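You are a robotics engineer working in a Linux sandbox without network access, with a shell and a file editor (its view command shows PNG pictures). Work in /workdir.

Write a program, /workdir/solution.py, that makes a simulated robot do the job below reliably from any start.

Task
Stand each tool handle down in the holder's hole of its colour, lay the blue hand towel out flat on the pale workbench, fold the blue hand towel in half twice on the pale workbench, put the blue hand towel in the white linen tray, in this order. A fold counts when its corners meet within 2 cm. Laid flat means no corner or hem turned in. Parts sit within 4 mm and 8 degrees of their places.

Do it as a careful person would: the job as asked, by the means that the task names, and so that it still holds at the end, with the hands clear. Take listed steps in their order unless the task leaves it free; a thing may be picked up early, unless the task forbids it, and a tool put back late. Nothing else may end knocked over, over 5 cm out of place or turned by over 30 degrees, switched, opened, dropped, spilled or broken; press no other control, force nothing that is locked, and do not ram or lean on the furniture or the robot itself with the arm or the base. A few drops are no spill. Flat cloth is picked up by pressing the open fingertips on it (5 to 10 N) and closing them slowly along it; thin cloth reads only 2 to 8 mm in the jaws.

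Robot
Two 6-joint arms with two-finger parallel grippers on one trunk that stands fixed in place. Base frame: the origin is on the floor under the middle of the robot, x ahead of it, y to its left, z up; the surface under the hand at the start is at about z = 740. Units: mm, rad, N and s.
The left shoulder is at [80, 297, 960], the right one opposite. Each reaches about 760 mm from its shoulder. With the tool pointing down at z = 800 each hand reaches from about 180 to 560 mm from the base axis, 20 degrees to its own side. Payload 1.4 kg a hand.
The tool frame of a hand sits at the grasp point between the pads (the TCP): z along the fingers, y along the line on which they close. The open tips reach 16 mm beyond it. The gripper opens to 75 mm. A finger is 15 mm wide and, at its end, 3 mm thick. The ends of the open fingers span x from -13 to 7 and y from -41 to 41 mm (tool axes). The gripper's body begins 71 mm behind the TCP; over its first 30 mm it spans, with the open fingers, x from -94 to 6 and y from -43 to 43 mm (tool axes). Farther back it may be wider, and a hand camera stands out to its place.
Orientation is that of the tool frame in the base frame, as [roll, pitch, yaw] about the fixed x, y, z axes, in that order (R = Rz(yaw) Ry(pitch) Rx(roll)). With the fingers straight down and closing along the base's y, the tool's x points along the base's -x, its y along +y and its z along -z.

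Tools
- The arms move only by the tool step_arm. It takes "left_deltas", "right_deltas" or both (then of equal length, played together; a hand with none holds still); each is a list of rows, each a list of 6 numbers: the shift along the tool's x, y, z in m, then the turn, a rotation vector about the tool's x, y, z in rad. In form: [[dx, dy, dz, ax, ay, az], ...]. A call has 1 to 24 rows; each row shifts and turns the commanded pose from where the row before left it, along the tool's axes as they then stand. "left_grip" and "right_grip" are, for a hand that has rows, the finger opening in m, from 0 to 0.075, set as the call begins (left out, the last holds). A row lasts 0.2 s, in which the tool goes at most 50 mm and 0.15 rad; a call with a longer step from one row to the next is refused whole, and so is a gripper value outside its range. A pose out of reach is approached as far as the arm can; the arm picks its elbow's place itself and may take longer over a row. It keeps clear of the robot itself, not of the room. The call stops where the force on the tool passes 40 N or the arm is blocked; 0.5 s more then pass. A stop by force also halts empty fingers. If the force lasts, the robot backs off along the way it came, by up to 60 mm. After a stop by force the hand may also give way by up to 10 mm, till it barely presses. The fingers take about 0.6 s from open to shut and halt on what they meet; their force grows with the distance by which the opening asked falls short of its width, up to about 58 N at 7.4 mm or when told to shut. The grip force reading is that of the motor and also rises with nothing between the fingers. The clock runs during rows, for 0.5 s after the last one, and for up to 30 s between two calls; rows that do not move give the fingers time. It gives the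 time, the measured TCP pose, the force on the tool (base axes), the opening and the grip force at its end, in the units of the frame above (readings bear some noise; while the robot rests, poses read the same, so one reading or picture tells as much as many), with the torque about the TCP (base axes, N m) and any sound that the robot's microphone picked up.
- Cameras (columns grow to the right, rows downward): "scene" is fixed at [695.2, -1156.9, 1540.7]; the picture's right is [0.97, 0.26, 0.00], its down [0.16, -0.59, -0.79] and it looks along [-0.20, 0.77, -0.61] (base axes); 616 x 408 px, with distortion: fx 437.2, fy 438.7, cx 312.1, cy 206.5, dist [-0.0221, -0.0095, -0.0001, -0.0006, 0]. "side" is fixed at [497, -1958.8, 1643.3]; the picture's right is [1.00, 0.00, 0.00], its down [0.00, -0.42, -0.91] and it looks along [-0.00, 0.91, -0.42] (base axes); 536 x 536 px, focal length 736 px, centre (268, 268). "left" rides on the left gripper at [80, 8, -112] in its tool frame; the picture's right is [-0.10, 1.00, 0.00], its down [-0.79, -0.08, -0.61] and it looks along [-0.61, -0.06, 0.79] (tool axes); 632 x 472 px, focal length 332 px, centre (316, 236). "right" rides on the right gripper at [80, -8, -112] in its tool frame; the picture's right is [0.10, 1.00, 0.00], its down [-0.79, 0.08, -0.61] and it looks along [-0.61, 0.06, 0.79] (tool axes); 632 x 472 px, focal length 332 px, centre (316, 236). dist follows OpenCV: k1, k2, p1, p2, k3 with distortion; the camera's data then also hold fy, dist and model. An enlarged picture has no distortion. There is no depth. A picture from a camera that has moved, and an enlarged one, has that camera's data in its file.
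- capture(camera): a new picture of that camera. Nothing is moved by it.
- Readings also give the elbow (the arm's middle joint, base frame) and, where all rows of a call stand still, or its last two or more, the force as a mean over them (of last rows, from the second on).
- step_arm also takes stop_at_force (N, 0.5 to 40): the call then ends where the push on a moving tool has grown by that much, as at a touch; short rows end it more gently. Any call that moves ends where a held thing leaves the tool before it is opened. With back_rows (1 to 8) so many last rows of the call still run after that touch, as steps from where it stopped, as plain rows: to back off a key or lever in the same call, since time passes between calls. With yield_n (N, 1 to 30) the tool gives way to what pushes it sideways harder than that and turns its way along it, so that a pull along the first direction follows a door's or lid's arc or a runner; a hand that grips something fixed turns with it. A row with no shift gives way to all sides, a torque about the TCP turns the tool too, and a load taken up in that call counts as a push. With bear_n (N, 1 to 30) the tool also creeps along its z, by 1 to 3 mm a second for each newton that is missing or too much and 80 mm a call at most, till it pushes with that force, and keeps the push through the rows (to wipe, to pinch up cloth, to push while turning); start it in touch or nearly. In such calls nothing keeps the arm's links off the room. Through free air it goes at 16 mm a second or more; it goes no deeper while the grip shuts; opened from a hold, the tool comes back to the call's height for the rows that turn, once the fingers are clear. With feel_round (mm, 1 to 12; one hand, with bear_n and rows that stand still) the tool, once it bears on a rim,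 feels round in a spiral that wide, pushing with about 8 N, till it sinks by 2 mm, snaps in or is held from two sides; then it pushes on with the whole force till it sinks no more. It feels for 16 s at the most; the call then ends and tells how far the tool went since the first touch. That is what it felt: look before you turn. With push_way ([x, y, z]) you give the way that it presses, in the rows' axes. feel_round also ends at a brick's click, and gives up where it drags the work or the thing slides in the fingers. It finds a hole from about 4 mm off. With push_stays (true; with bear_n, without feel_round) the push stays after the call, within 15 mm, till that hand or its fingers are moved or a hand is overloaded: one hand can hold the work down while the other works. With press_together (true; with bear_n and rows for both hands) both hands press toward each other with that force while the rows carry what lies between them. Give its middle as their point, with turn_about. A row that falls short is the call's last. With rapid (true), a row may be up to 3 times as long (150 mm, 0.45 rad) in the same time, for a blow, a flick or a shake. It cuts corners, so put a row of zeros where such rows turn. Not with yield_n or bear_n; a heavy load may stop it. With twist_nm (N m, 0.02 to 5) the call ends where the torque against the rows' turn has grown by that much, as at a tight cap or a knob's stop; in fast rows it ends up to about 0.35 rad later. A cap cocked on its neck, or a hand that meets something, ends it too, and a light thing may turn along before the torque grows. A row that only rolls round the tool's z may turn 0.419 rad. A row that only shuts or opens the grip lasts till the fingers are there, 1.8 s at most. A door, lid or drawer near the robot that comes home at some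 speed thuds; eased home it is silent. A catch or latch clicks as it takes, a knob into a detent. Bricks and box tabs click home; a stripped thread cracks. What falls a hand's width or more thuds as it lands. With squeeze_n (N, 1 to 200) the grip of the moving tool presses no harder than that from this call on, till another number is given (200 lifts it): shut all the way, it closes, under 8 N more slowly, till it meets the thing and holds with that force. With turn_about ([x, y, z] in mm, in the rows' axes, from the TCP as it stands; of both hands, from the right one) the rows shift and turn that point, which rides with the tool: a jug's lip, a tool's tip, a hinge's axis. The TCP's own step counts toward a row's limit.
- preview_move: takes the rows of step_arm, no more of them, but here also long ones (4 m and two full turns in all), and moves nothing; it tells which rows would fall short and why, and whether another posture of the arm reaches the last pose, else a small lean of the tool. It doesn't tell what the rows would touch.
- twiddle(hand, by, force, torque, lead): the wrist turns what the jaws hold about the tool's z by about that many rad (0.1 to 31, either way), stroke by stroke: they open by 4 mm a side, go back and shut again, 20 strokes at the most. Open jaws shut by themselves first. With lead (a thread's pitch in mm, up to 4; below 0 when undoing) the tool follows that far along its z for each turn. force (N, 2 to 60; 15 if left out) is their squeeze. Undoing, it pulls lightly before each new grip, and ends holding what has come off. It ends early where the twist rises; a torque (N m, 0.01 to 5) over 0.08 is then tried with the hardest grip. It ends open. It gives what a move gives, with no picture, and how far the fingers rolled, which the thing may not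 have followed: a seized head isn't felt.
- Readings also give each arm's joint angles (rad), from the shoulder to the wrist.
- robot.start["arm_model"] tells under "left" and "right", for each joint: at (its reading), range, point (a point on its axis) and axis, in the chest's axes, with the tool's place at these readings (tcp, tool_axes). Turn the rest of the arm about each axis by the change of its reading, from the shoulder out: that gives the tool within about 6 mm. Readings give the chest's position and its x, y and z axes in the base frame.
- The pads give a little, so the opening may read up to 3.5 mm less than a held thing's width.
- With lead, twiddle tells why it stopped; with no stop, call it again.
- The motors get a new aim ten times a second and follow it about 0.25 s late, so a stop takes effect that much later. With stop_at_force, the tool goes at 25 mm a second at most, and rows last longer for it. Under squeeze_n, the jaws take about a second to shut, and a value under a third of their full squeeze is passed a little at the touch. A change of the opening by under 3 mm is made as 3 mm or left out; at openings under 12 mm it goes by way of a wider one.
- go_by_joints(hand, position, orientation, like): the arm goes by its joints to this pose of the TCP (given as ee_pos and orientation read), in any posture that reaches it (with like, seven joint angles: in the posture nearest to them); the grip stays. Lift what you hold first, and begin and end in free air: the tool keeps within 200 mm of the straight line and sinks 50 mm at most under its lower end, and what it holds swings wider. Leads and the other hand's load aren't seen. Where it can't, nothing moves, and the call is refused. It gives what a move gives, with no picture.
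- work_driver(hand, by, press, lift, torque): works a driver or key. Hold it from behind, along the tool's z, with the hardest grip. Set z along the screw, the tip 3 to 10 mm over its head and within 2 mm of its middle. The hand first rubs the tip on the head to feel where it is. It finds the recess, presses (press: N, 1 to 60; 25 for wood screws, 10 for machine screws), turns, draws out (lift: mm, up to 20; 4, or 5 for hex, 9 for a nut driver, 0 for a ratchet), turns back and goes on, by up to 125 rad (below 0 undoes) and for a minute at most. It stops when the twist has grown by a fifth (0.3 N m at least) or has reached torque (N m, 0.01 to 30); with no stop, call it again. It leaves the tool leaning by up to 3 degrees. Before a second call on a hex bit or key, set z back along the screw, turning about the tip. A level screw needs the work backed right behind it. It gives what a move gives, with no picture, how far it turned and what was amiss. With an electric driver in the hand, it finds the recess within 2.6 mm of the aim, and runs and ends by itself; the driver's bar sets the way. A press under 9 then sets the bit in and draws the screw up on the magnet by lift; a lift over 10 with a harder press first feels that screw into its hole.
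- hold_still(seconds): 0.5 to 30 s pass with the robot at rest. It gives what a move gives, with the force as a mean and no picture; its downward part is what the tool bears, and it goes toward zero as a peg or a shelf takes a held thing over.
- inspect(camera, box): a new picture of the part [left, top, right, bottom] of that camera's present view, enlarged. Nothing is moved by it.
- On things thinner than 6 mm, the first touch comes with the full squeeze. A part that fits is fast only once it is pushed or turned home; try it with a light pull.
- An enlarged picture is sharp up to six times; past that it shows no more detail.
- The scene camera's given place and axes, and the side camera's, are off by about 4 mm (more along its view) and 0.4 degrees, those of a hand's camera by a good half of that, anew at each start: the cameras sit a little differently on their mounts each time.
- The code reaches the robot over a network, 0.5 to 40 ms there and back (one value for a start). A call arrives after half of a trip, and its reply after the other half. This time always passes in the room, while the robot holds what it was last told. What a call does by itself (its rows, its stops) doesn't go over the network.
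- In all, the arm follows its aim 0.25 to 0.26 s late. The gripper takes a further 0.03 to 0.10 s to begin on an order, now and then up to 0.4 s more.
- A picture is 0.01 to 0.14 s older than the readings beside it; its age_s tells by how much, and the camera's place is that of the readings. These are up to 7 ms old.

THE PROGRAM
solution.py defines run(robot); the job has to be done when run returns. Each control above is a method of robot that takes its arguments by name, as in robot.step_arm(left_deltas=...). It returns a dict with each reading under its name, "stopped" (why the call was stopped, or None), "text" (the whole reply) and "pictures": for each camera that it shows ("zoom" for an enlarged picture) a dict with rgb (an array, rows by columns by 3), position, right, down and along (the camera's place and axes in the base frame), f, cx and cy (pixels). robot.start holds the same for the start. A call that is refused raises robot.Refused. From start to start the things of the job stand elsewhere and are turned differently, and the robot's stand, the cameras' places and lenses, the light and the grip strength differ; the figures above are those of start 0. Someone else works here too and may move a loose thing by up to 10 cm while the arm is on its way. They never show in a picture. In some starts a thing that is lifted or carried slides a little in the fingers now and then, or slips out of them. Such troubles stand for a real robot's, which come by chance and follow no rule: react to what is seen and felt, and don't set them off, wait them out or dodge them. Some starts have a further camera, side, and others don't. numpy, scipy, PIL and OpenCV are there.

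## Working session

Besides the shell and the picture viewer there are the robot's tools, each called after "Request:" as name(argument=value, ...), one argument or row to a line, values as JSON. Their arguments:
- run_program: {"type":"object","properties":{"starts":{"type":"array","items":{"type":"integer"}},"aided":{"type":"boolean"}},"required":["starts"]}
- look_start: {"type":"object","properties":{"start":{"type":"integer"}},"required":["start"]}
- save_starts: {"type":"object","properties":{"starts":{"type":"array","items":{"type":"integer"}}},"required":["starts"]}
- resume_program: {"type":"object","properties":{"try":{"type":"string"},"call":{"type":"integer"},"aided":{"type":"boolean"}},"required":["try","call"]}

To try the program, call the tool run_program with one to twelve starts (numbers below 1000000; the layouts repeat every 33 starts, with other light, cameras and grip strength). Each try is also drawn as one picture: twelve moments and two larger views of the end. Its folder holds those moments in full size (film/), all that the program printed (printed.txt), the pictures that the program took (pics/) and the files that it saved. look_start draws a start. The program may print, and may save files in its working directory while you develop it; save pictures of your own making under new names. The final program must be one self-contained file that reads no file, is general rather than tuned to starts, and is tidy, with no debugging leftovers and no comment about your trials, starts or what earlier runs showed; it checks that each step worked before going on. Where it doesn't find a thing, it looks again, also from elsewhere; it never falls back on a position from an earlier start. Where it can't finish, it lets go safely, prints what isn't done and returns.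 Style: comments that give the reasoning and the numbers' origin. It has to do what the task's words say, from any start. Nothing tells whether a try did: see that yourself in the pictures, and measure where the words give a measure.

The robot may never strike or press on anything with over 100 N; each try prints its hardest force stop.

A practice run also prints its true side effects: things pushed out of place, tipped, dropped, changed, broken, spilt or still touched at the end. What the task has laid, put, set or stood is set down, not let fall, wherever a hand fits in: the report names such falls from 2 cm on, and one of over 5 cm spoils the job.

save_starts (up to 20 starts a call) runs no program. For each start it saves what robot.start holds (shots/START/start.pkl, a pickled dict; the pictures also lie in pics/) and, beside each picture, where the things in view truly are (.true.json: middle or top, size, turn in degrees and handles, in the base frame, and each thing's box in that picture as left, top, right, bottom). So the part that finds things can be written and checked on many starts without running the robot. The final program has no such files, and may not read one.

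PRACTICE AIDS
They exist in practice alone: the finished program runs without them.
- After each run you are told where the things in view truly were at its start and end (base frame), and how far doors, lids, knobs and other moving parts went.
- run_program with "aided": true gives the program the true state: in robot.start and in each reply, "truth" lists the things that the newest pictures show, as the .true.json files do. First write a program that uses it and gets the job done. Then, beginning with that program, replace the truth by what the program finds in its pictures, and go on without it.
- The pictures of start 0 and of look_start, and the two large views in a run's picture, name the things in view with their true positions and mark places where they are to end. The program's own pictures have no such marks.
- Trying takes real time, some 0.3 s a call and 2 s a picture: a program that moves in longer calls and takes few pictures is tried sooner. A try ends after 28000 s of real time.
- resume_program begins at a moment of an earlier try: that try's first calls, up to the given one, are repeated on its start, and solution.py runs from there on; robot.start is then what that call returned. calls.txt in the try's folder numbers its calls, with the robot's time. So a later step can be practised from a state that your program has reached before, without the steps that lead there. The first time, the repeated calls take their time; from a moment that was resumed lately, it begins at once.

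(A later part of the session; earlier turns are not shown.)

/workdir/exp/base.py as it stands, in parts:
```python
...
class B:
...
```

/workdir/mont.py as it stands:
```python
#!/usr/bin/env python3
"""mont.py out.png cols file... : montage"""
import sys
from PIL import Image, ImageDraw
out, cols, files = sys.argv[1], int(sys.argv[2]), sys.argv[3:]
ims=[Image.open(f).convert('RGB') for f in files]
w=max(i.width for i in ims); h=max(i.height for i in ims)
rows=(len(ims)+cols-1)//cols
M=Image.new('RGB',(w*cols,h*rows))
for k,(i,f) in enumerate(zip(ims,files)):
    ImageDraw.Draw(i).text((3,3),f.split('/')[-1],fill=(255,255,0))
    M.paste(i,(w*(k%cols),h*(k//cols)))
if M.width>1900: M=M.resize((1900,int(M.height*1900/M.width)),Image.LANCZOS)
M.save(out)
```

```bash
cd /workdir; ./mont.py /tmp/m.png 6 runs/004_start0/pics/0*_left.png runs/004_start0/pics/0*_right.png; cat > exp/fk.py <<'EOF'
import pickle, numpy as np
from scipy.spatial.transform import Rotation as Rot
def fk(m,q,chest=np.array([0,0,960.])):
    R=np.eye(3); t=np.zeros(3)
    for i in range(7):
        if i==2: continue
        a=np.array(m['axis'][i]); p=np.array(m['point'][i]); Ri=Rot.from_rotvec(a/np.linalg.norm(a)*(q[i]-m['at'][i])).as_matrix()
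        t=t+R@(p-Ri@p); R=R@Ri
    return R@np.array(m['tcp'])+t+chest, R@np.array(m['tool_axes']).T
if __name__=='__main__':
  np.set_printoptions(precision=3,suppress=True,linewidth=200)
  for s in (0,1):
    log=pickle.load(open(f'runs/004_start{s}/log.pkl','rb'))
    M=log[0][2]['arm_model']
    for h in ('left','right'):
        m=M[h]
        # zero config
        q=[0,0,0,np.pi/2,0,np.pi/2,0]
        R=np.eye(3); t=np.zeros(3)
        for i in range(7):
            if i==2: continue
            a=np.array(m['axis'][i]); p=np.array(m['point'][i]); print(h,i,R@p+t,R@a); Ri=Rot.from_rotvec(a/np.linalg.norm(a)*(q[i]-m['at'][i])).as_matrix()
            t=t+R@(p-Ri@p); R=R@Ri
        print(fk(m,q))
    for e in log:
        if e[0]=='pic' and e[1] in M:
            h=e[1]; r=e[3]; p,R=fk(M[h],r[h+'_joint angles']); Rm=Rot.from_euler('xyz',r[h+'_orientation']).as_matrix()
            pic=e[2]; C=np.array([pic['right'],pic['down'],pic['along']]).T
            if s==0: print(h,p-r[h+'_ee_pos'],np.degrees(Rot.from_matrix(R@Rm.T).as_rotvec()), Rm.T@(pic['position']-r[h+'_ee_pos']), np.degrees(Rot.from_matrix(Rm.T@C).as_rotvec()), r['chest position'])
    if s==0:
        for e in log:
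            if e[0]=='move' and len(e[2]['text'].split('\n'))>20: print([l for l in e[2]['text'].split('\n') if not l.startswith(('left_','right_','chest','clock'))], e[2]['stopped'])
EOF
python3 exp/fk.py
```

```text
left 0 [ 60.  300.  -40.9] [ 0.  0. -1.]
left 1 [ 80.041 299.948   0.   ] [-0.  1.  0.]
left 3 [ 79.968 300.002 263.98 ] [-0.  1.  0.]
left 4 [324.974 299.974 323.957] [-0.  1. -0.]
left 5 [398.99  300.031 363.467] [ 0. -0.  1.]
left 6 [434.286 299.961 324.02 ] [-1. -0.  0.]
(array([ 565.21 ,  300.002, 1239.951]), array([[-0., -0.,  1.],
       [ 0.,  1.,  0.],
       [-1.,  0., -0.]]))
right 0 [  60.  -300.   -40.9] [0. 0. 1.]
right 1 [  80.014 -299.926    0.   ] [0. 1. 0.]
right 3 [  80.006 -300.031  264.038] [0. 1. 0.]
right 4 [ 325.053 -299.981  323.984] [ 0.  1. -0.]
right 5 [ 399.01  -300.044  363.462] [ 0. -0. -1.]
right 6 [ 434.357 -300.019  323.99 ] [ 1. -0.  0.]
(array([ 565.339, -300.031, 1239.916]), array([[ 0.,  0.,  1.],
       [ 0.,  1., -0.],
       [-1.,  0.,  0.]]))
left [-0.167 -0.272  0.403] [-0.071 -0.094 -0.084] [  79.192    7.557 -111.793] [-28.462 -31.466  91.72 ] [0.1, 0.0, 959.9]
left [-0.052  0.046 -0.357] [-0.018  0.095 -0.037] [  78.472    7.488 -111.626] [-28.391 -31.371  91.774] [0.1, 0.0, 959.9]
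left [-0.05   0.051  0.449] [ 0.001 -0.038  0.089] [  78.85     7.393 -111.682] [-28.381 -31.388  91.64 ] [0.1, 0.0, 959.9]
left [-0.287  0.414  0.044] [0.05  0.072 0.077] [  78.877    7.511 -111.503] [-28.387 -31.414  91.721] [0.1, 0.0, 959.9]
left [-0.699  0.161 -0.31 ] [ 0.099  0.142 -0.016] [  79.054    7.172 -111.41 ] [-28.503 -31.362  91.73 ] [0.1, 0.0, 959.9]
left [-0.012 -0.19  -0.383] [ 0.014 -0.013 -0.056] [  79.003    7.342 -111.214] [-28.521 -31.404  91.701] [0.1, 0.0, 959.9]
left [-0.217  0.014  0.018] [ 0.082 -0.026  0.043] [  79.276    7.394 -111.224] [-28.488 -31.424  91.74 ] [0.1, 0.0, 959.9]
left [0.074 0.256 0.167] [-0.042  0.014  0.009] [  79.065    7.058 -111.332] [-28.427 -31.405  91.696] [0.1, 0.0, 959.9]
left [-0.203  0.025 -0.162] [0.064 0.001 0.021] [  79.477    7.112 -111.624] [-28.424 -31.356  91.706] [0.1, 0.0, 959.9]
left [ 0.162  0.236 -0.073] [ 0.001 -0.08  -0.026] [  78.846    7.976 -111.414] [-28.593 -31.433  91.72 ] [0.1, 0.0, 959.9]
left [ 0.396 -0.12  -0.254] [ 0.021 -0.029 -0.028] [  79.117    8.541 -111.265] [-28.458 -31.335  91.782] [0.1, 0.0, 959.9]
left [ 0.021  0.358 -0.435] [0.038 0.047 0.068] [  79.362    8.335 -111.522] [-28.495 -31.371  91.752] [0.1, 0.0, 959.9]
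left [-0.027 -0.154 -0.049] [-0.058  0.072  0.007] [  79.373    8.318 -111.304] [-28.568 -31.408  91.741] [0.1, 0.0, 959.9]
left [-0.027  0.031 -0.294] [0.029 0.144 0.04 ] [  79.307    8.714 -111.368] [-28.462 -31.366  91.719] [0.1, 0.0, 959.9]
left [ 0.076 -0.083  0.082] [ 0.046 -0.008 -0.027] [  78.876    8.381 -111.708] [-28.456 -31.403  91.756] [0.1, 0.0, 959.9]
left [-0.19  -0.469 -0.01 ] [-0.002  0.049 -0.091] [  79.371    7.016 -111.546] [-28.437 -31.336  91.752] [0.1, 0.0, 959.9]
left [ 0.332 -0.11   0.364] [-0.064 -0.108  0.021] [  79.869    7.072 -111.531] [-28.328 -31.374  91.772] [0.1, 0.0, 959.9]
left [0.12  0.618 0.358] [ 0.043 -0.076  0.001] [  79.147    7.254 -111.681] [-28.473 -31.436  91.749] [0.1, 0.0, 959.9]
left [-0.317  0.141 -0.163] [-0.01   0.084  0.005] [  78.877    7.276 -111.429] [-28.36  -31.392  91.714] [0.1, 0.0, 959.9]
left [-0.106  0.617 -0.362] [0.046 0.14  0.08 ] [  78.965    7.283 -111.473] [-28.407 -31.276  91.756] [0.1, 0.0, 959.9]
left [-0.468 -0.552 -0.216] [-0.036  0.02  -0.008] [  78.749    7.258 -111.485] [-28.427 -31.429  91.687] [0.1, 0.0, 959.9]
left [ 0.249 -0.016  0.08 ] [ 0.056 -0.002 -0.073] [  78.767    7.472 -111.348] [-28.44  -31.385  91.776] [0.1, 0.0, 959.9]
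left [-0.013  0.007  0.499] [ 0.014 -0.098  0.042] [  79.058    7.313 -111.863] [-28.424 -31.411  91.731] [0.1, 0.0, 959.9]
left [-0.669 -0.369 -0.457] [-0.045  0.118 -0.096] [  79.267    7.219 -111.445] [-28.352 -31.473  91.732] [0.1, 0.0, 959.9]
left [-0.016 -0.189 -0.043] [-0.018 -0.042  0.041] [  79.126    7.141 -111.427] [-28.517 -31.408  91.675] [0.1, 0.0, 959.9]
right [0.148 0.17  0.399] [ 0.08  -0.139  0.019] [  79.101   -8.221 -112.246] [-30.635 -27.772  81.077] [0.1, 0.0, 959.9]
right [0.095 0.129 0.179] [ 0.095 -0.099 -0.095] [  79.164   -8.396 -112.298] [-30.627 -27.806  81.095] [0.1, 0.0, 959.9]
right [-0.278  0.127 -0.056] [0.021 0.006 0.019] [  79.409   -8.233 -112.076] [-30.566 -27.8    81.11 ] [0.1, 0.0, 959.9]
right [-0.421  0.232 -0.361] [ 0.006 -0.03   0.019] [  79.54    -8.344 -112.019] [-30.508 -27.832  81.027] [0.1, 0.0, 959.9]
right [-0.476 -0.162 -0.638] [-0.091  0.107 -0.028] [  79.484   -8.381 -112.406] [-30.486 -27.723  81.08 ] [0.1, 0.0, 959.9]
right [ 0.38  -0.109  0.036] [ 0.053 -0.03  -0.028] [  79.356   -8.636 -112.308] [-30.533 -27.721  81.072] [0.1, 0.0, 959.9]
right [-0.018 -0.062  0.262] [ 0.101 -0.024 -0.026] [  79.641   -8.343 -112.182] [-30.57  -27.764  81.058] [0.1, 0.0, 959.9]
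right [ 0.25   0.367 -0.146] [ 0.098 -0.021 -0.036] [  78.993   -8.394 -112.047] [-30.575 -27.773  81.054] [0.1, 0.0, 959.9]
right [0.116 0.12  0.241] [0.061 0.051 0.02 ] [  80.159   -8.469 -112.477] [-30.561 -27.662  81.092] [0.1, 0.0, 959.9]
right [ 0.257 -0.147  0.378] [ 0.069 -0.088 -0.084] [  78.681   -8.007 -112.232] [-30.607 -27.747  81.145] [0.1, 0.0, 959.9]
right [-0.318  0.036  0.23 ] [ 0.007 -0.008  0.04 ] [  79.039   -8.069 -112.468] [-30.573 -27.75   81.057] [0.1, 0.0, 959.9]
right [ 0.     0.007 -0.35 ] [-0.057 -0.006 -0.123] [  79.368   -8.3   -112.243] [-30.545 -27.842  81.074] [0.1, 0.0, 959.9]
right [-0.083  0.034  0.035] [-0.048  0.047 -0.013] [  79.048   -8.328 -112.376] [-30.483 -27.732  81.087] [0.1, 0.0, 959.9]
right [-0.047  0.189 -0.296] [-0.024  0.07   0.077] [  78.694   -8.425 -112.168] [-30.584 -27.771  81.047] [0.1, 0.0, 959.9]
['left hand out of reach, approached as far as the arm can: row 9 (row 9: joint 4 at its end (1 is at the shoulder); short by 3.0 mm and 0.052 rad)', "left joints allow a turn about the tool's z of: [0.175, -1.047]"] None
['left hand out of reach, approached as far as the arm can: row 2 (row 2: joint 4 at its end (1 is at the shoulder); short by 11.0 mm and 0.017 rad)', "left joints allow a turn about the tool's z of: [1.745, -0.349]"] None
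['right hand out of reach, approached as far as the arm can: row 6 (row 6: joint 4 at its end (1 is at the shoulder); short by 1.0 mm and 0.07 rad)', "right joints allow a turn about the tool's z of: [1.396, -2.793]"] None
['right hand out of reach, approached as far as the arm can: row 1 (row 1: joint 4 at its end (1 is at the shoulder); short by 35.0 mm and 0.105 rad)', "right joints allow a turn about the tool's z of: [1.396, -2.793]"] None
left 0 [ 60.  300.  -40.9] [ 0.  0. -1.]
left 1 [ 79.947 300.012   0.   ] [0. 1. 0.]
left 3 [ 80.02  299.976 264.04 ] [0. 1. 0.]
left 4 [324.949 299.913 324.049] [ 0.  1. -0.]
left 5 [399.023 299.936 363.62 ] [-0.  0.  1.]
left 6 [434.252 299.971 324.116] [-1.  0. -0.]
(array([ 565.302,  299.923, 1240.154]), array([[ 0., -0.,  1.],
       [ 0.,  1., -0.],
       [-1., -0.,  0.]]))
right 0 [  60.  -300.   -40.9] [0. 0. 1.]
right 1 [  80.032 -299.997    0.   ] [0. 1. 0.]
right 3 [  80.038 -299.955  263.961] [ 0.  1. -0.]
right 4 [ 325.052 -299.987  324.001] [ 0.  1. -0.]
right 5 [ 399.088 -299.975  363.485] [ 0. -0. -1.]
right 6 [ 434.355 -300.018  323.93 ] [1. 0. 0.]
(array([ 565.347, -299.952, 1239.992]), array([[ 0., -0.,  1.],
       [ 0.,  1.,  0.],
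       [-1.,  0.,  0.]]))
```

View /tmp/m.png

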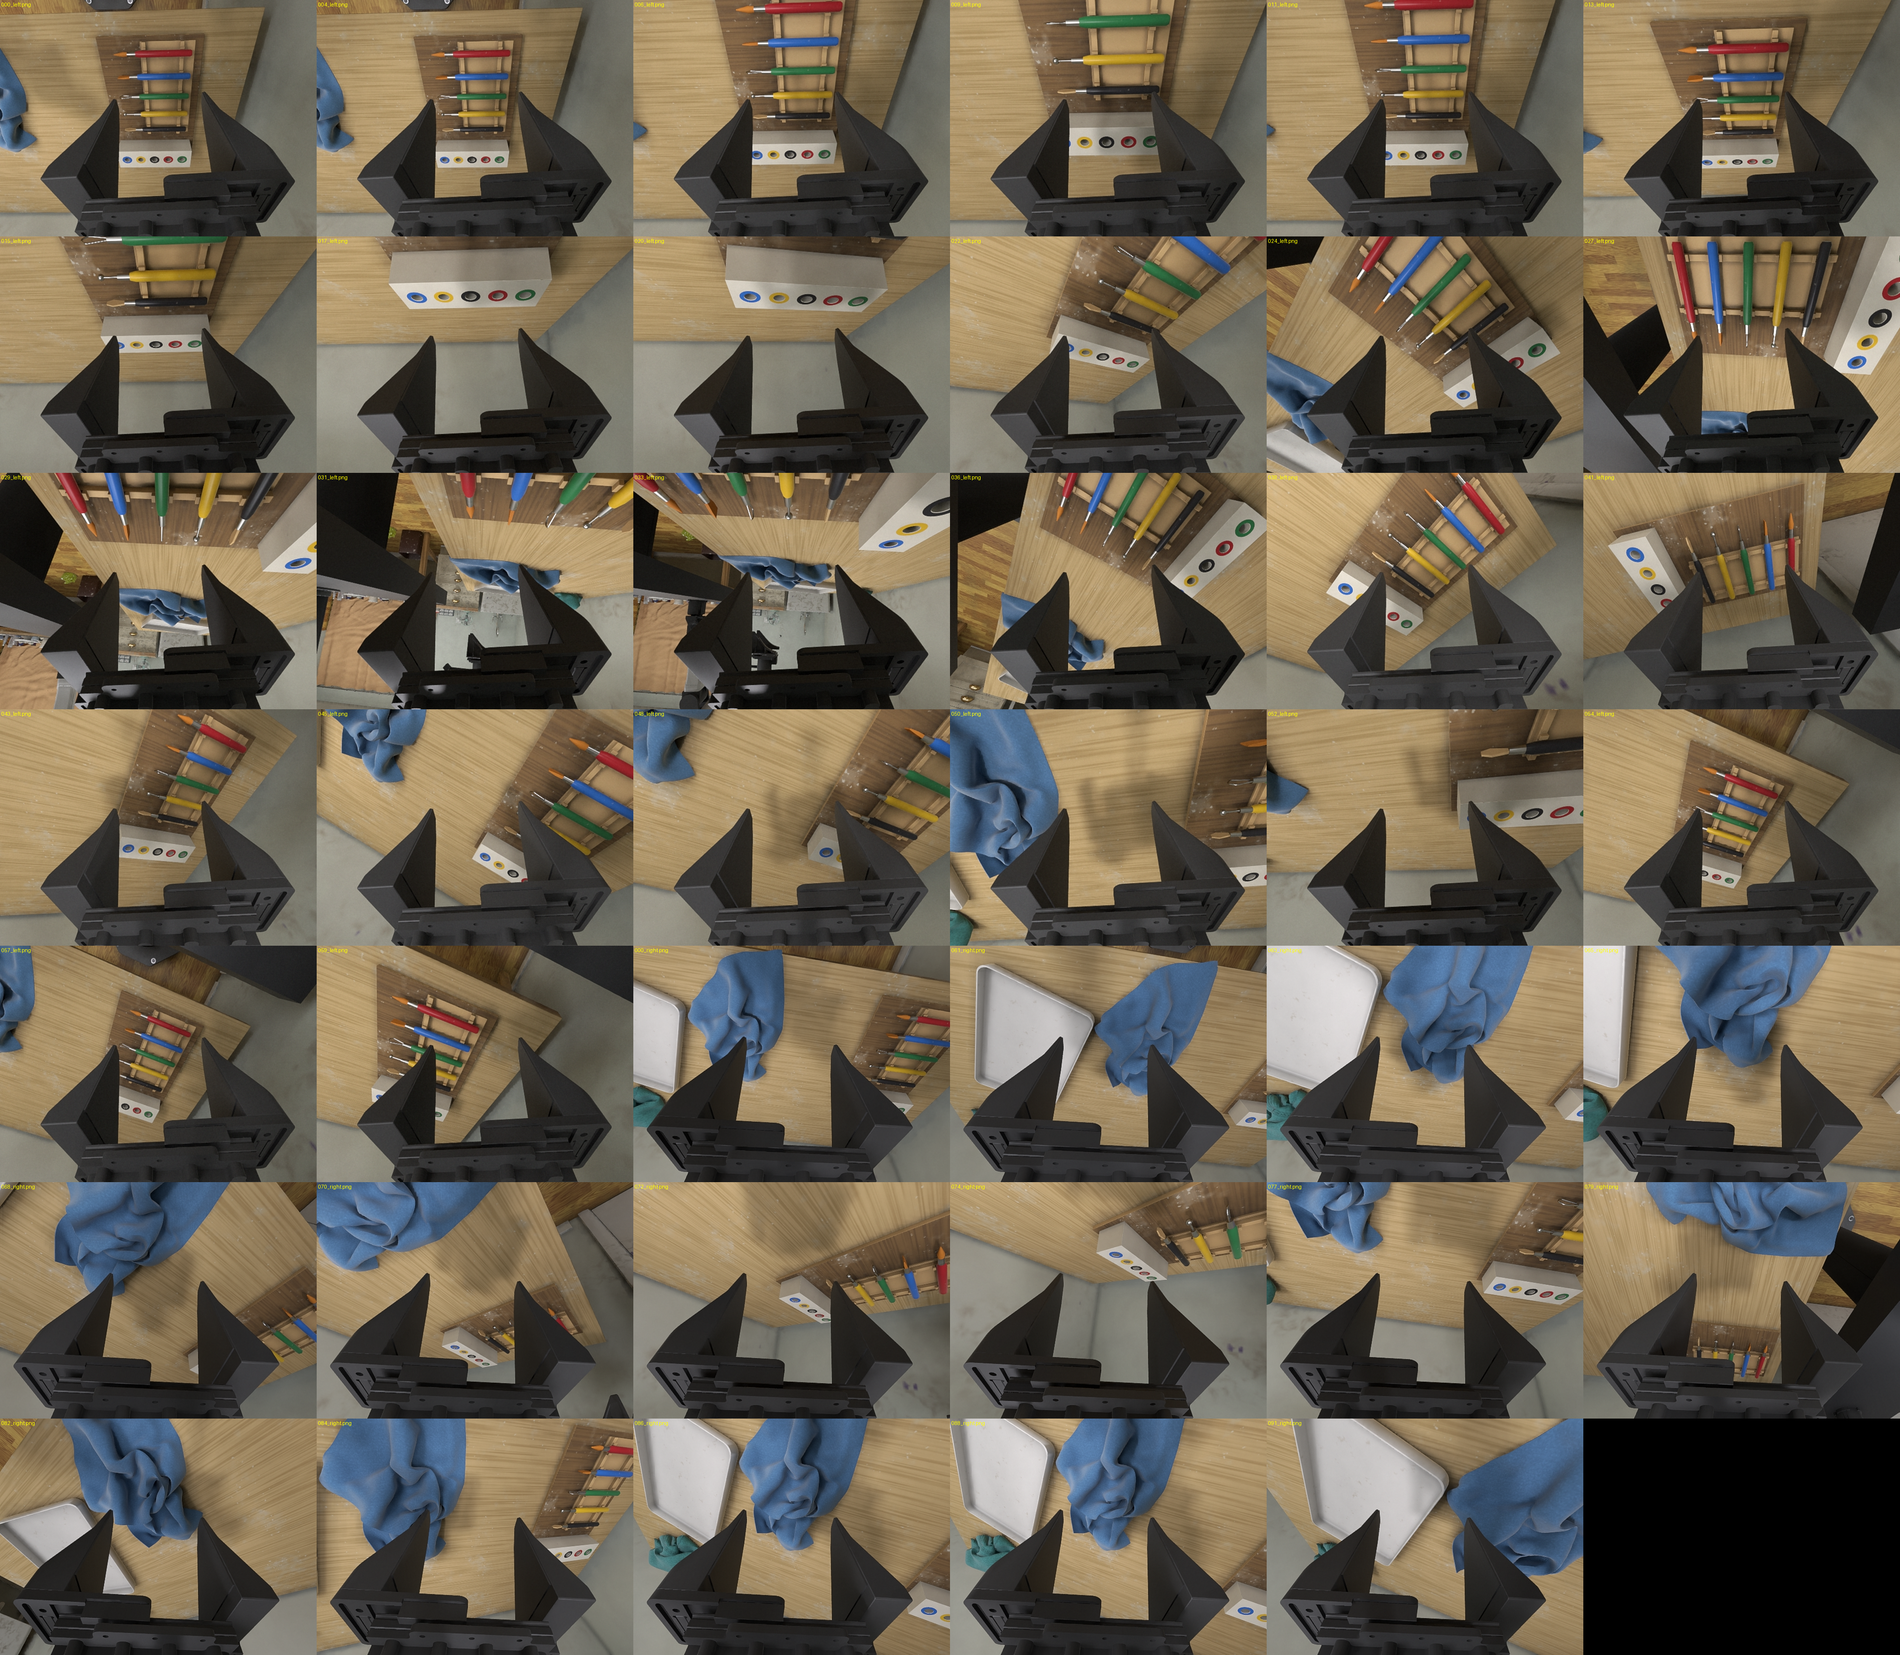

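```bash
cd /workdir; cat > exp/ba.py <<'EOF'
import pickle, numpy as np, cv2, sys
from scipy.spatial.transform import Rotation as Rot
from scipy.optimize import least_squares
from scipy import ndimage as ndi
np.set_printoptions(precision=2,suppress=True,linewidth=200)
def camR(p): return np.array([p['right'],p['down'],p['along']]).T
def ortho(pic,C,pos,x0=150,x1=750,y0=-500,y1=520,res=1.0,z=740):
    xs=np.arange(x0,x1,res); ys=np.arange(y0,y1,res)
    X,Y=np.meshgrid(xs,ys,indexing='ij')
    P=np.stack([X,Y,np.full_like(X,z)],-1)-pos
    c=P@C; d=np.maximum(c[...,2],1e-3)
    u=(pic['f']*c[...,0]/d+pic['cx']-0.5).astype(np.float32); v=(pic['f']*c[...,1]/d+pic['cy']-0.5).astype(np.float32)
    im=cv2.remap(pic['rgb'],u,v,cv2.INTER_CUBIC)
    h,w=pic['rgb'].shape[:2]
    ok=(c[...,2]>1)&(u>1)&(v>1)&(u<w-2)&(v<h-2)
    return im,ok,u,v
if __name__=='__main__':
    log=pickle.load(open(sys.argv[1],'rb'))
    pics=[e for e in log if e[0]=='pic' and e[1] in('left','right')]
    ims=[]
    for e in [pics[i] for i in (0,1,9,17,19,25,26,28)]:
        p=e[2]; im,ok,u,v=ortho(p,camR(p),p['position'])
        g=cv2.cvtColor(im,cv2.COLOR_RGB2GRAY).astype(np.float32)
        hp=np.log(g+5)-cv2.GaussianBlur(np.log(g+5),(0,0),6)
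        ims.append((np.clip(128+hp*900,0,255)*ok).astype(np.uint8))
    M=np.vstack([np.hstack(ims[i:i+2]) for i in range(0,8,2)])
    cv2.imwrite('/tmp/m.png',M)
EOF
python3 exp/ba.py runs/004_start0/log.pkl
```

```text
(no output)
```

View /tmp/m.png

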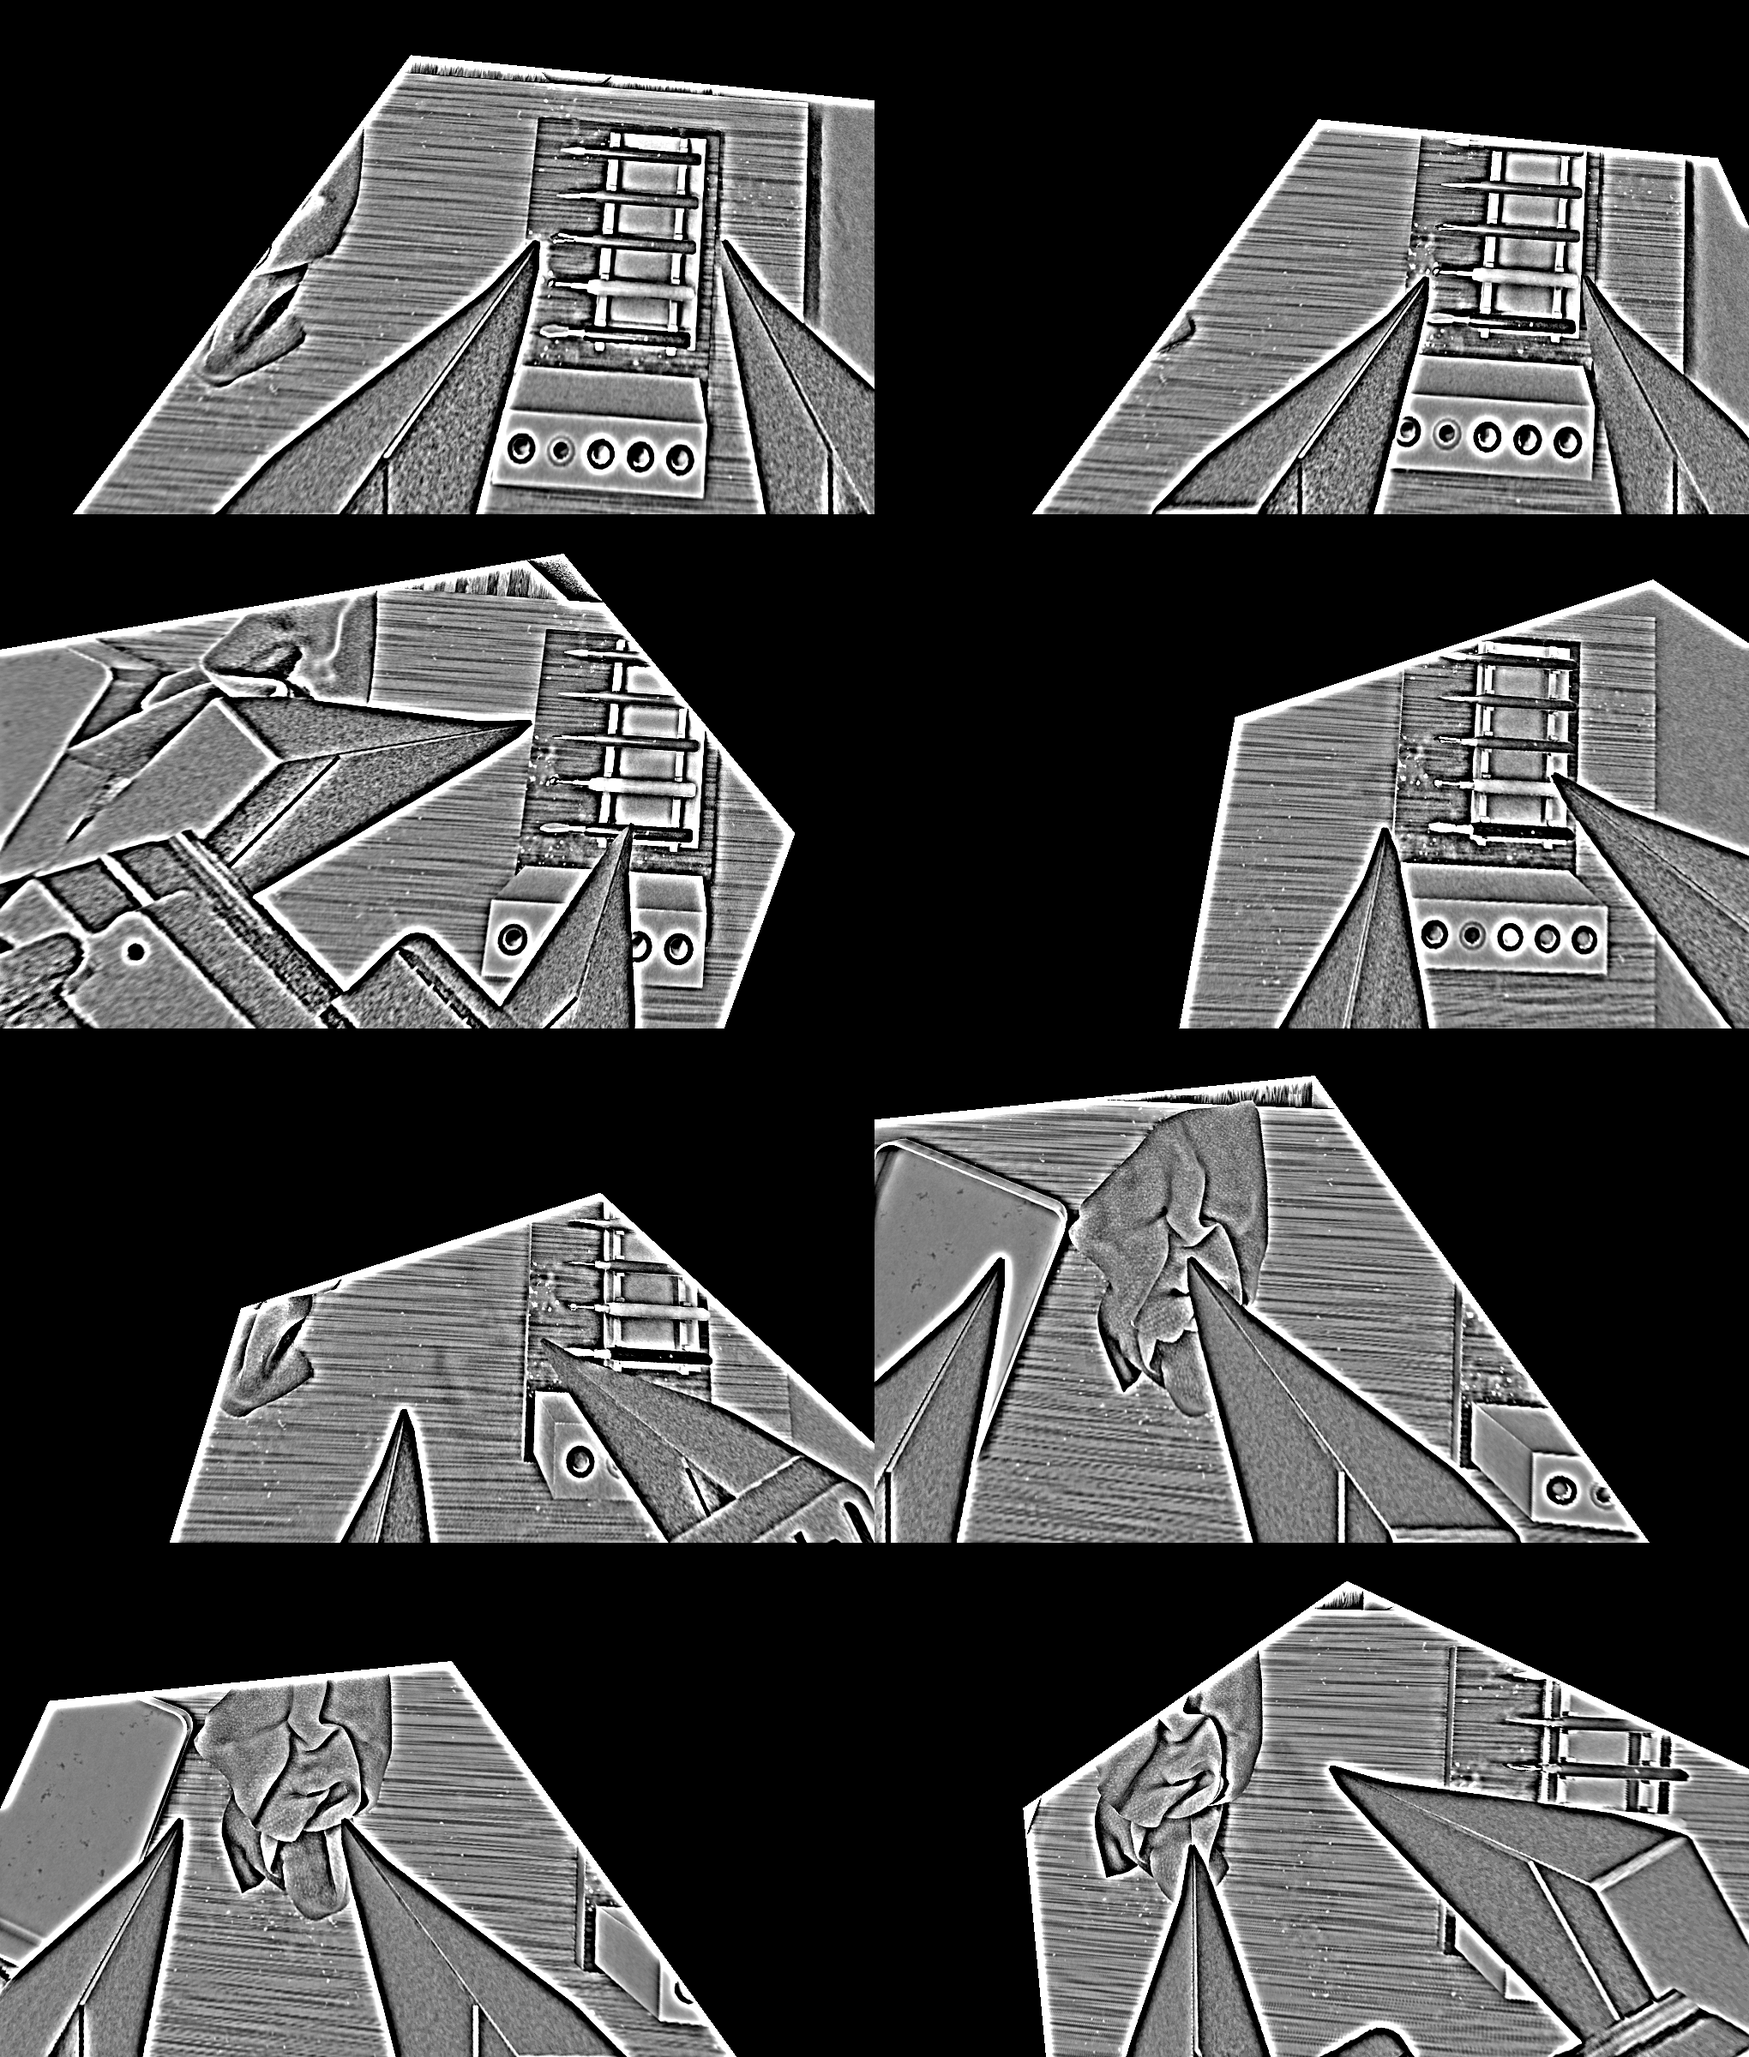

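```bash
cd /workdir; cat > exp/ba2.py <<'EOF'
import sys; sys.path.insert(0,'exp')
from ba import *
from fk import fk
import time
run=sys.argv[1]
log=pickle.load(open(run+'/log.pkl','rb'))
pics=[e for e in log if e[0]=='pic' and e[1] in('left','right')]
gm={}
for h in('left','right'):
    st=np.array([e[2]['rgb'].max(2) for e in pics if e[1]==h])
    m=np.percentile(st,85,axis=0)<95
    gm[h]=cv2.dilate(m.astype(np.uint8),np.ones((9,9)))
cv2.imwrite('/tmp/gm.png',np.hstack([gm['left'],gm['right']])*255)
sift=cv2.SIFT_create(4000,contrastThreshold=0.02,edgeThreshold=12)
F=[]
for e in pics:
    p=e[2]; C=camR(p); im,ok,u,v=ortho(p,C,p['position'],res=0.8)
    ok&=cv2.remap(gm[e[1]],u,v,cv2.INTER_NEAREST)==0
    X,Y=np.meshgrid(np.arange(150,750,.8),np.arange(-500,520,.8),indexing='ij')
    d=np.sqrt((X-p['position'][0])**2+(Y-p['position'][1])**2+(740-p['position'][2])**2)
    ok&=(p['position'][2]-740)/d>0.45
    g=np.log(cv2.cvtColor(im,cv2.COLOR_RGB2GRAY).astype(np.float32)+10)
    w=ok.astype(np.float32)
    hp=g-cv2.GaussianBlur(g*w,(0,0),8)/np.maximum(cv2.GaussianBlur(w,(0,0),8),1e-3)
    o=np.clip(128+hp*w*600,0,255).astype(np.uint8)
    kp=sift.detect(o,cv2.erode(ok.astype(np.uint8),np.ones((9,9))))
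    seen=set(); k2=[]
    for k in kp:
        key=(round(k.pt[0]),round(k.pt[1]))
        if key in seen: continue
        seen.add(key); k.angle=0; k2.append(k)
    kp,des=sift.compute(o,k2)
    if des is None: F.append(None); continue
    xy=np.array([[150+k.pt[1]*.8,-500+k.pt[0]*.8] for k in kp])
    c=(np.c_[xy,np.full(len(xy),740)]-p['position'])@C
    F.append((xy,c[:,:2]/c[:,2:],des))
print([0 if f is None else len(f[0]) for f in F])
M=[]
for i in range(len(F)):
    for j in range(i+1,len(F)):
        if F[i] is None or F[j] is None or len(F[j][0])<5: continue
        mask=(np.linalg.norm(F[i][0][:,None]-F[j][0][None],axis=2)<70).astype(np.uint8)
        m=cv2.BFMatcher().knnMatch(F[i][2],F[j][2],2,mask)
        g=np.array([(a[0].queryIdx,a[0].trainIdx) for a in m if len(a)==2 and a[0].distance<0.8*a[1].distance])
        if len(g)<15: continue
        E,inl=cv2.findEssentialMat(F[i][1][g[:,0]],F[j][1][g[:,1]],np.eye(3),cv2.RANSAC,0.999,1.0/332)
        if inl is None or inl.sum()<15: continue
        g=g[inl[:,0]>0]; M.append((i,j,g))
print(len(M),sum(len(m[2]) for m in M))
pickle.dump((F,M),open(run+'/match.pkl','wb'))
EOF
time python3 exp/ba2.py runs/004_start0; python3 exp/ba2.py runs/004_start1; python3 exp/ba2.py runs/004_start2
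```

```text
[3230, 3144, 3135, 3106, 3194, 3276, 1367, 1202, 3175, 3158, 3141, 2411, 936, 1010, 3162, 3145, 3259, 3153, 3160, 3102, 3114, 3174, 3133, 3217, 3227, 3123, 3115, 3114, 2992, 3154, 3150, 1945, 3171, 3170, 3062, 3067, 3090, 3064, 2292]
719 83813
[3273, 3221, 3205, 3202, 3300, 2604, 1543, 1288, 3245, 3165, 3167, 2459, 1106, 1036, 3197, 3183, 3237, 3188, 3144, 3152, 3140, 3166, 3301, 3314, 3236, 3154, 3098, 3071, 3101, 3174, 3227, 2007, 3107, 3165, 3103, 3097, 3125, 3057, 3116]
718 103680
Still running in the background as job /tmp/bash_jobs.1000/41489bbd01dc (pid 1513).
real	3m56.854s
user	3m36.557s
sys	0m27.836s
```

```bash
cd /workdir; cat > exp/ba3.py <<'EOF'
import sys; sys.path.insert(0,'exp')
from ba import *
from fk import fk
import scipy.sparse as sp
from scipy.sparse.csgraph import connected_components
run=sys.argv[1]
log=pickle.load(open(run+'/log.pkl','rb'))
pics=[e for e in log if e[0]=='pic' and e[1] in('left','right')]
F,M=pickle.load(open(run+'/match.pkl','rb'))
off=np.cumsum([0]+[len(f[0]) for f in F]); N=off[-1]
a=np.concatenate([off[i]+g[:,0] for i,j,g in M]); b=np.concatenate([off[j]+g[:,1] for i,j,g in M])
n,lab=connected_components(sp.coo_matrix((np.ones(len(a)),(a,b)),shape=(N,N)),directed=False)
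cam=np.repeat(np.arange(len(F)),np.diff(off)); uv=np.vstack([f[1] for f in F]); xy=np.vstack([f[0] for f in F])
cnt=np.bincount(lab); ucnt=np.bincount(np.unique(lab*100+cam)//100)
keep=(cnt[lab]>=3)&(cnt[lab]==ucnt[lab])
cam,uv,xy=cam[keep],uv[keep],xy[keep]; _,pt=np.unique(lab[keep],return_inverse=True)
NP=pt.max()+1; NC=len(F); print(NP,len(pt),np.bincount(cam))
P=np.c_[np.bincount(pt,xy[:,0])/np.bincount(pt),np.bincount(pt,xy[:,1])/np.bincount(pt),np.full(NP,745.)]
C0=np.array([camR(e[2]) for e in pics]); T0=np.array([e[2]['position'] for e in pics]); C=C0.copy(); T=T0.copy()
def skew(v):
    S=np.zeros(v.shape+(3,)); S[...,0,1]=-v[...,2];S[...,0,2]=v[...,1];S[...,1,0]=v[...,2];S[...,1,2]=-v[...,0];S[...,2,0]=-v[...,1];S[...,2,1]=v[...,0]; return S
for it,s in enumerate([10,10,5,5,3,2,1,1,.7,.7,.5,.5,.5,.5,.5,.5,.5,.5]):
    d=P[pt]-T[cam]; c=np.einsum('nji,nj->ni',C[cam],d); r=(c[:,:2]/c[:,2:]-uv)*332
    w=1/(1+(r**2).sum(1)/s**2)/s**2
    Jp=np.zeros((len(c),2,3)); Jp[:,0,0]=Jp[:,1,1]=332/c[:,2]; Jp[:,:,2]=-332*c[:,:2]/c[:,2:]**2
    A=Jp@C[cam].transpose(0,2,1); B=np.concatenate([-A,A@skew(d)],2)
    V=np.zeros((NP,3,3)); np.add.at(V,pt,w[:,None,None]*A.transpose(0,2,1)@A); V+=np.eye(3)*1e-3
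    gp=np.zeros((NP,3)); np.add.at(gp,pt,w[:,None]*np.einsum('nij,ni->nj',A,r))
    U=np.zeros((NC,6,6)); np.add.at(U,cam,w[:,None,None]*B.transpose(0,2,1)@B)
    gc=np.zeros((NC,6)); np.add.at(gc,cam,w[:,None]*np.einsum('nij,ni->nj',B,r))
    pw=np.r_[[1/15**2]*3,[1/.1**2]*3]; U+=np.diag(pw); gc+=pw*np.c_[T-T0,Rot.from_matrix(C@C0.transpose(0,2,1)).as_rotvec()]
    Wb=w[:,None,None]*B.transpose(0,2,1)@A
    W=sp.coo_matrix((Wb.ravel(),(np.broadcast_to(cam[:,None,None]*6+np.arange(6)[:,None],Wb.shape).ravel(),np.broadcast_to(pt[:,None,None]*3+np.arange(3),Wb.shape).ravel())),shape=(NC*6,NP*3)).tocsr()
    Vi=sp.block_diag(list(np.linalg.inv(V))).tocsr() if 0 else sp.bsr_matrix((np.linalg.inv(V),np.arange(NP),np.arange(NP+1))).tocsr()
    S=sp.block_diag(list(U)).toarray()-(W@Vi@W.T).toarray()
    dc=-np.linalg.solve(S,gc.ravel()-W@(Vi@gp.ravel())); dp=-(Vi@(gp.ravel()+W.T@dc))
    dc=dc.reshape(-1,6); T+=dc[:,:3]; C=Rot.from_rotvec(dc[:,3:]).as_matrix()@C; P+=np.clip(dp.reshape(-1,3),-30,30)
print('median px',np.median(np.linalg.norm(r,axis=1)))
# plane
g=np.abs(P[:,2]-np.median(P[:,2]))<25; g&=P[:,1]<100
for s in (10,5,2,1,.7,.5):
    co=np.linalg.lstsq(np.c_[P[g,:2],np.ones(g.sum())],P[g,2],rcond=None)[0]; e=P[:,2]-np.c_[P[:,:2],np.ones(NP)]@co; g=np.abs(e)<s
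print('plane',co*[1000,1000,1],g.sum())
# rings
truth={t['name']:t for e in pics for t in e[4]}
hc=np.array(truth['clay tool holder']['centre'])
nrm=np.r_[-co[:2],1]; nrm/=np.linalg.norm(nrm)
R1=Rot.align_vectors([[0,0,1]],[nrm])[0].as_matrix(); p0=np.array([400,100,co@[400,100,1]])
T=(T-p0)@R1.T+[400,100,740]; C=R1@C; P=(P-p0)@R1.T+[400,100,740]
pickle.dump((C,T,P),open(run+'/ba.pkl','wb'))
ims=[]
for i in (0,1,7,16):
    im,ok,_,_=ortho(pics[i][2],C[i],T[i],x0=hc[0]-50,x1=hc[0]+50,y0=hc[1]-120,y1=hc[1]+120,res=.25,z=794); ims.append(im)
cv2.imwrite('/tmp/m.png',np.vstack([np.hstack(ims[:2]),np.hstack(ims[2:])])[...,::-1])
print(np.histogram(P[:,2],np.arange(730,810,2)))
EOF
time python3 exp/ba3.py runs/004_start0
```

```text
3134 15304 [578 550 382 515 409 327  68  64 440 457 319 248  98 133 356 444 447 492 417 386 242 253 426 480 400 421 502 421 552 451 465 277 509 404 446 558 642 636  89]
median px 0.2564297292783475
plane [ 56.57   6.42 714.2 ] 498
(array([ 18,  29,  36, 101, 653, 486, 153,  93, 108, 505, 119,  47,  31,  27,  44,  48,  52,  57,  55,  54,  52,  28,  17,  22,  17,  22,  19,  22,  20,  12,  12,  15,  14,   9,   2,   7,   1,   1,
         2]), array([730, 732, 734, 736, 738, 740, 742, 744, 746, 748, 750, 752, 754, 756, 758, 760, 762, 764, 766, 768, 770, 772, 774, 776, 778, 780, 782, 784, 786, 788, 790, 792, 794, 796, 798, 800, 802, 804,
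       806, 808]))
real	0m2.303s
user	0m1.632s
sys	0m0.209s
```

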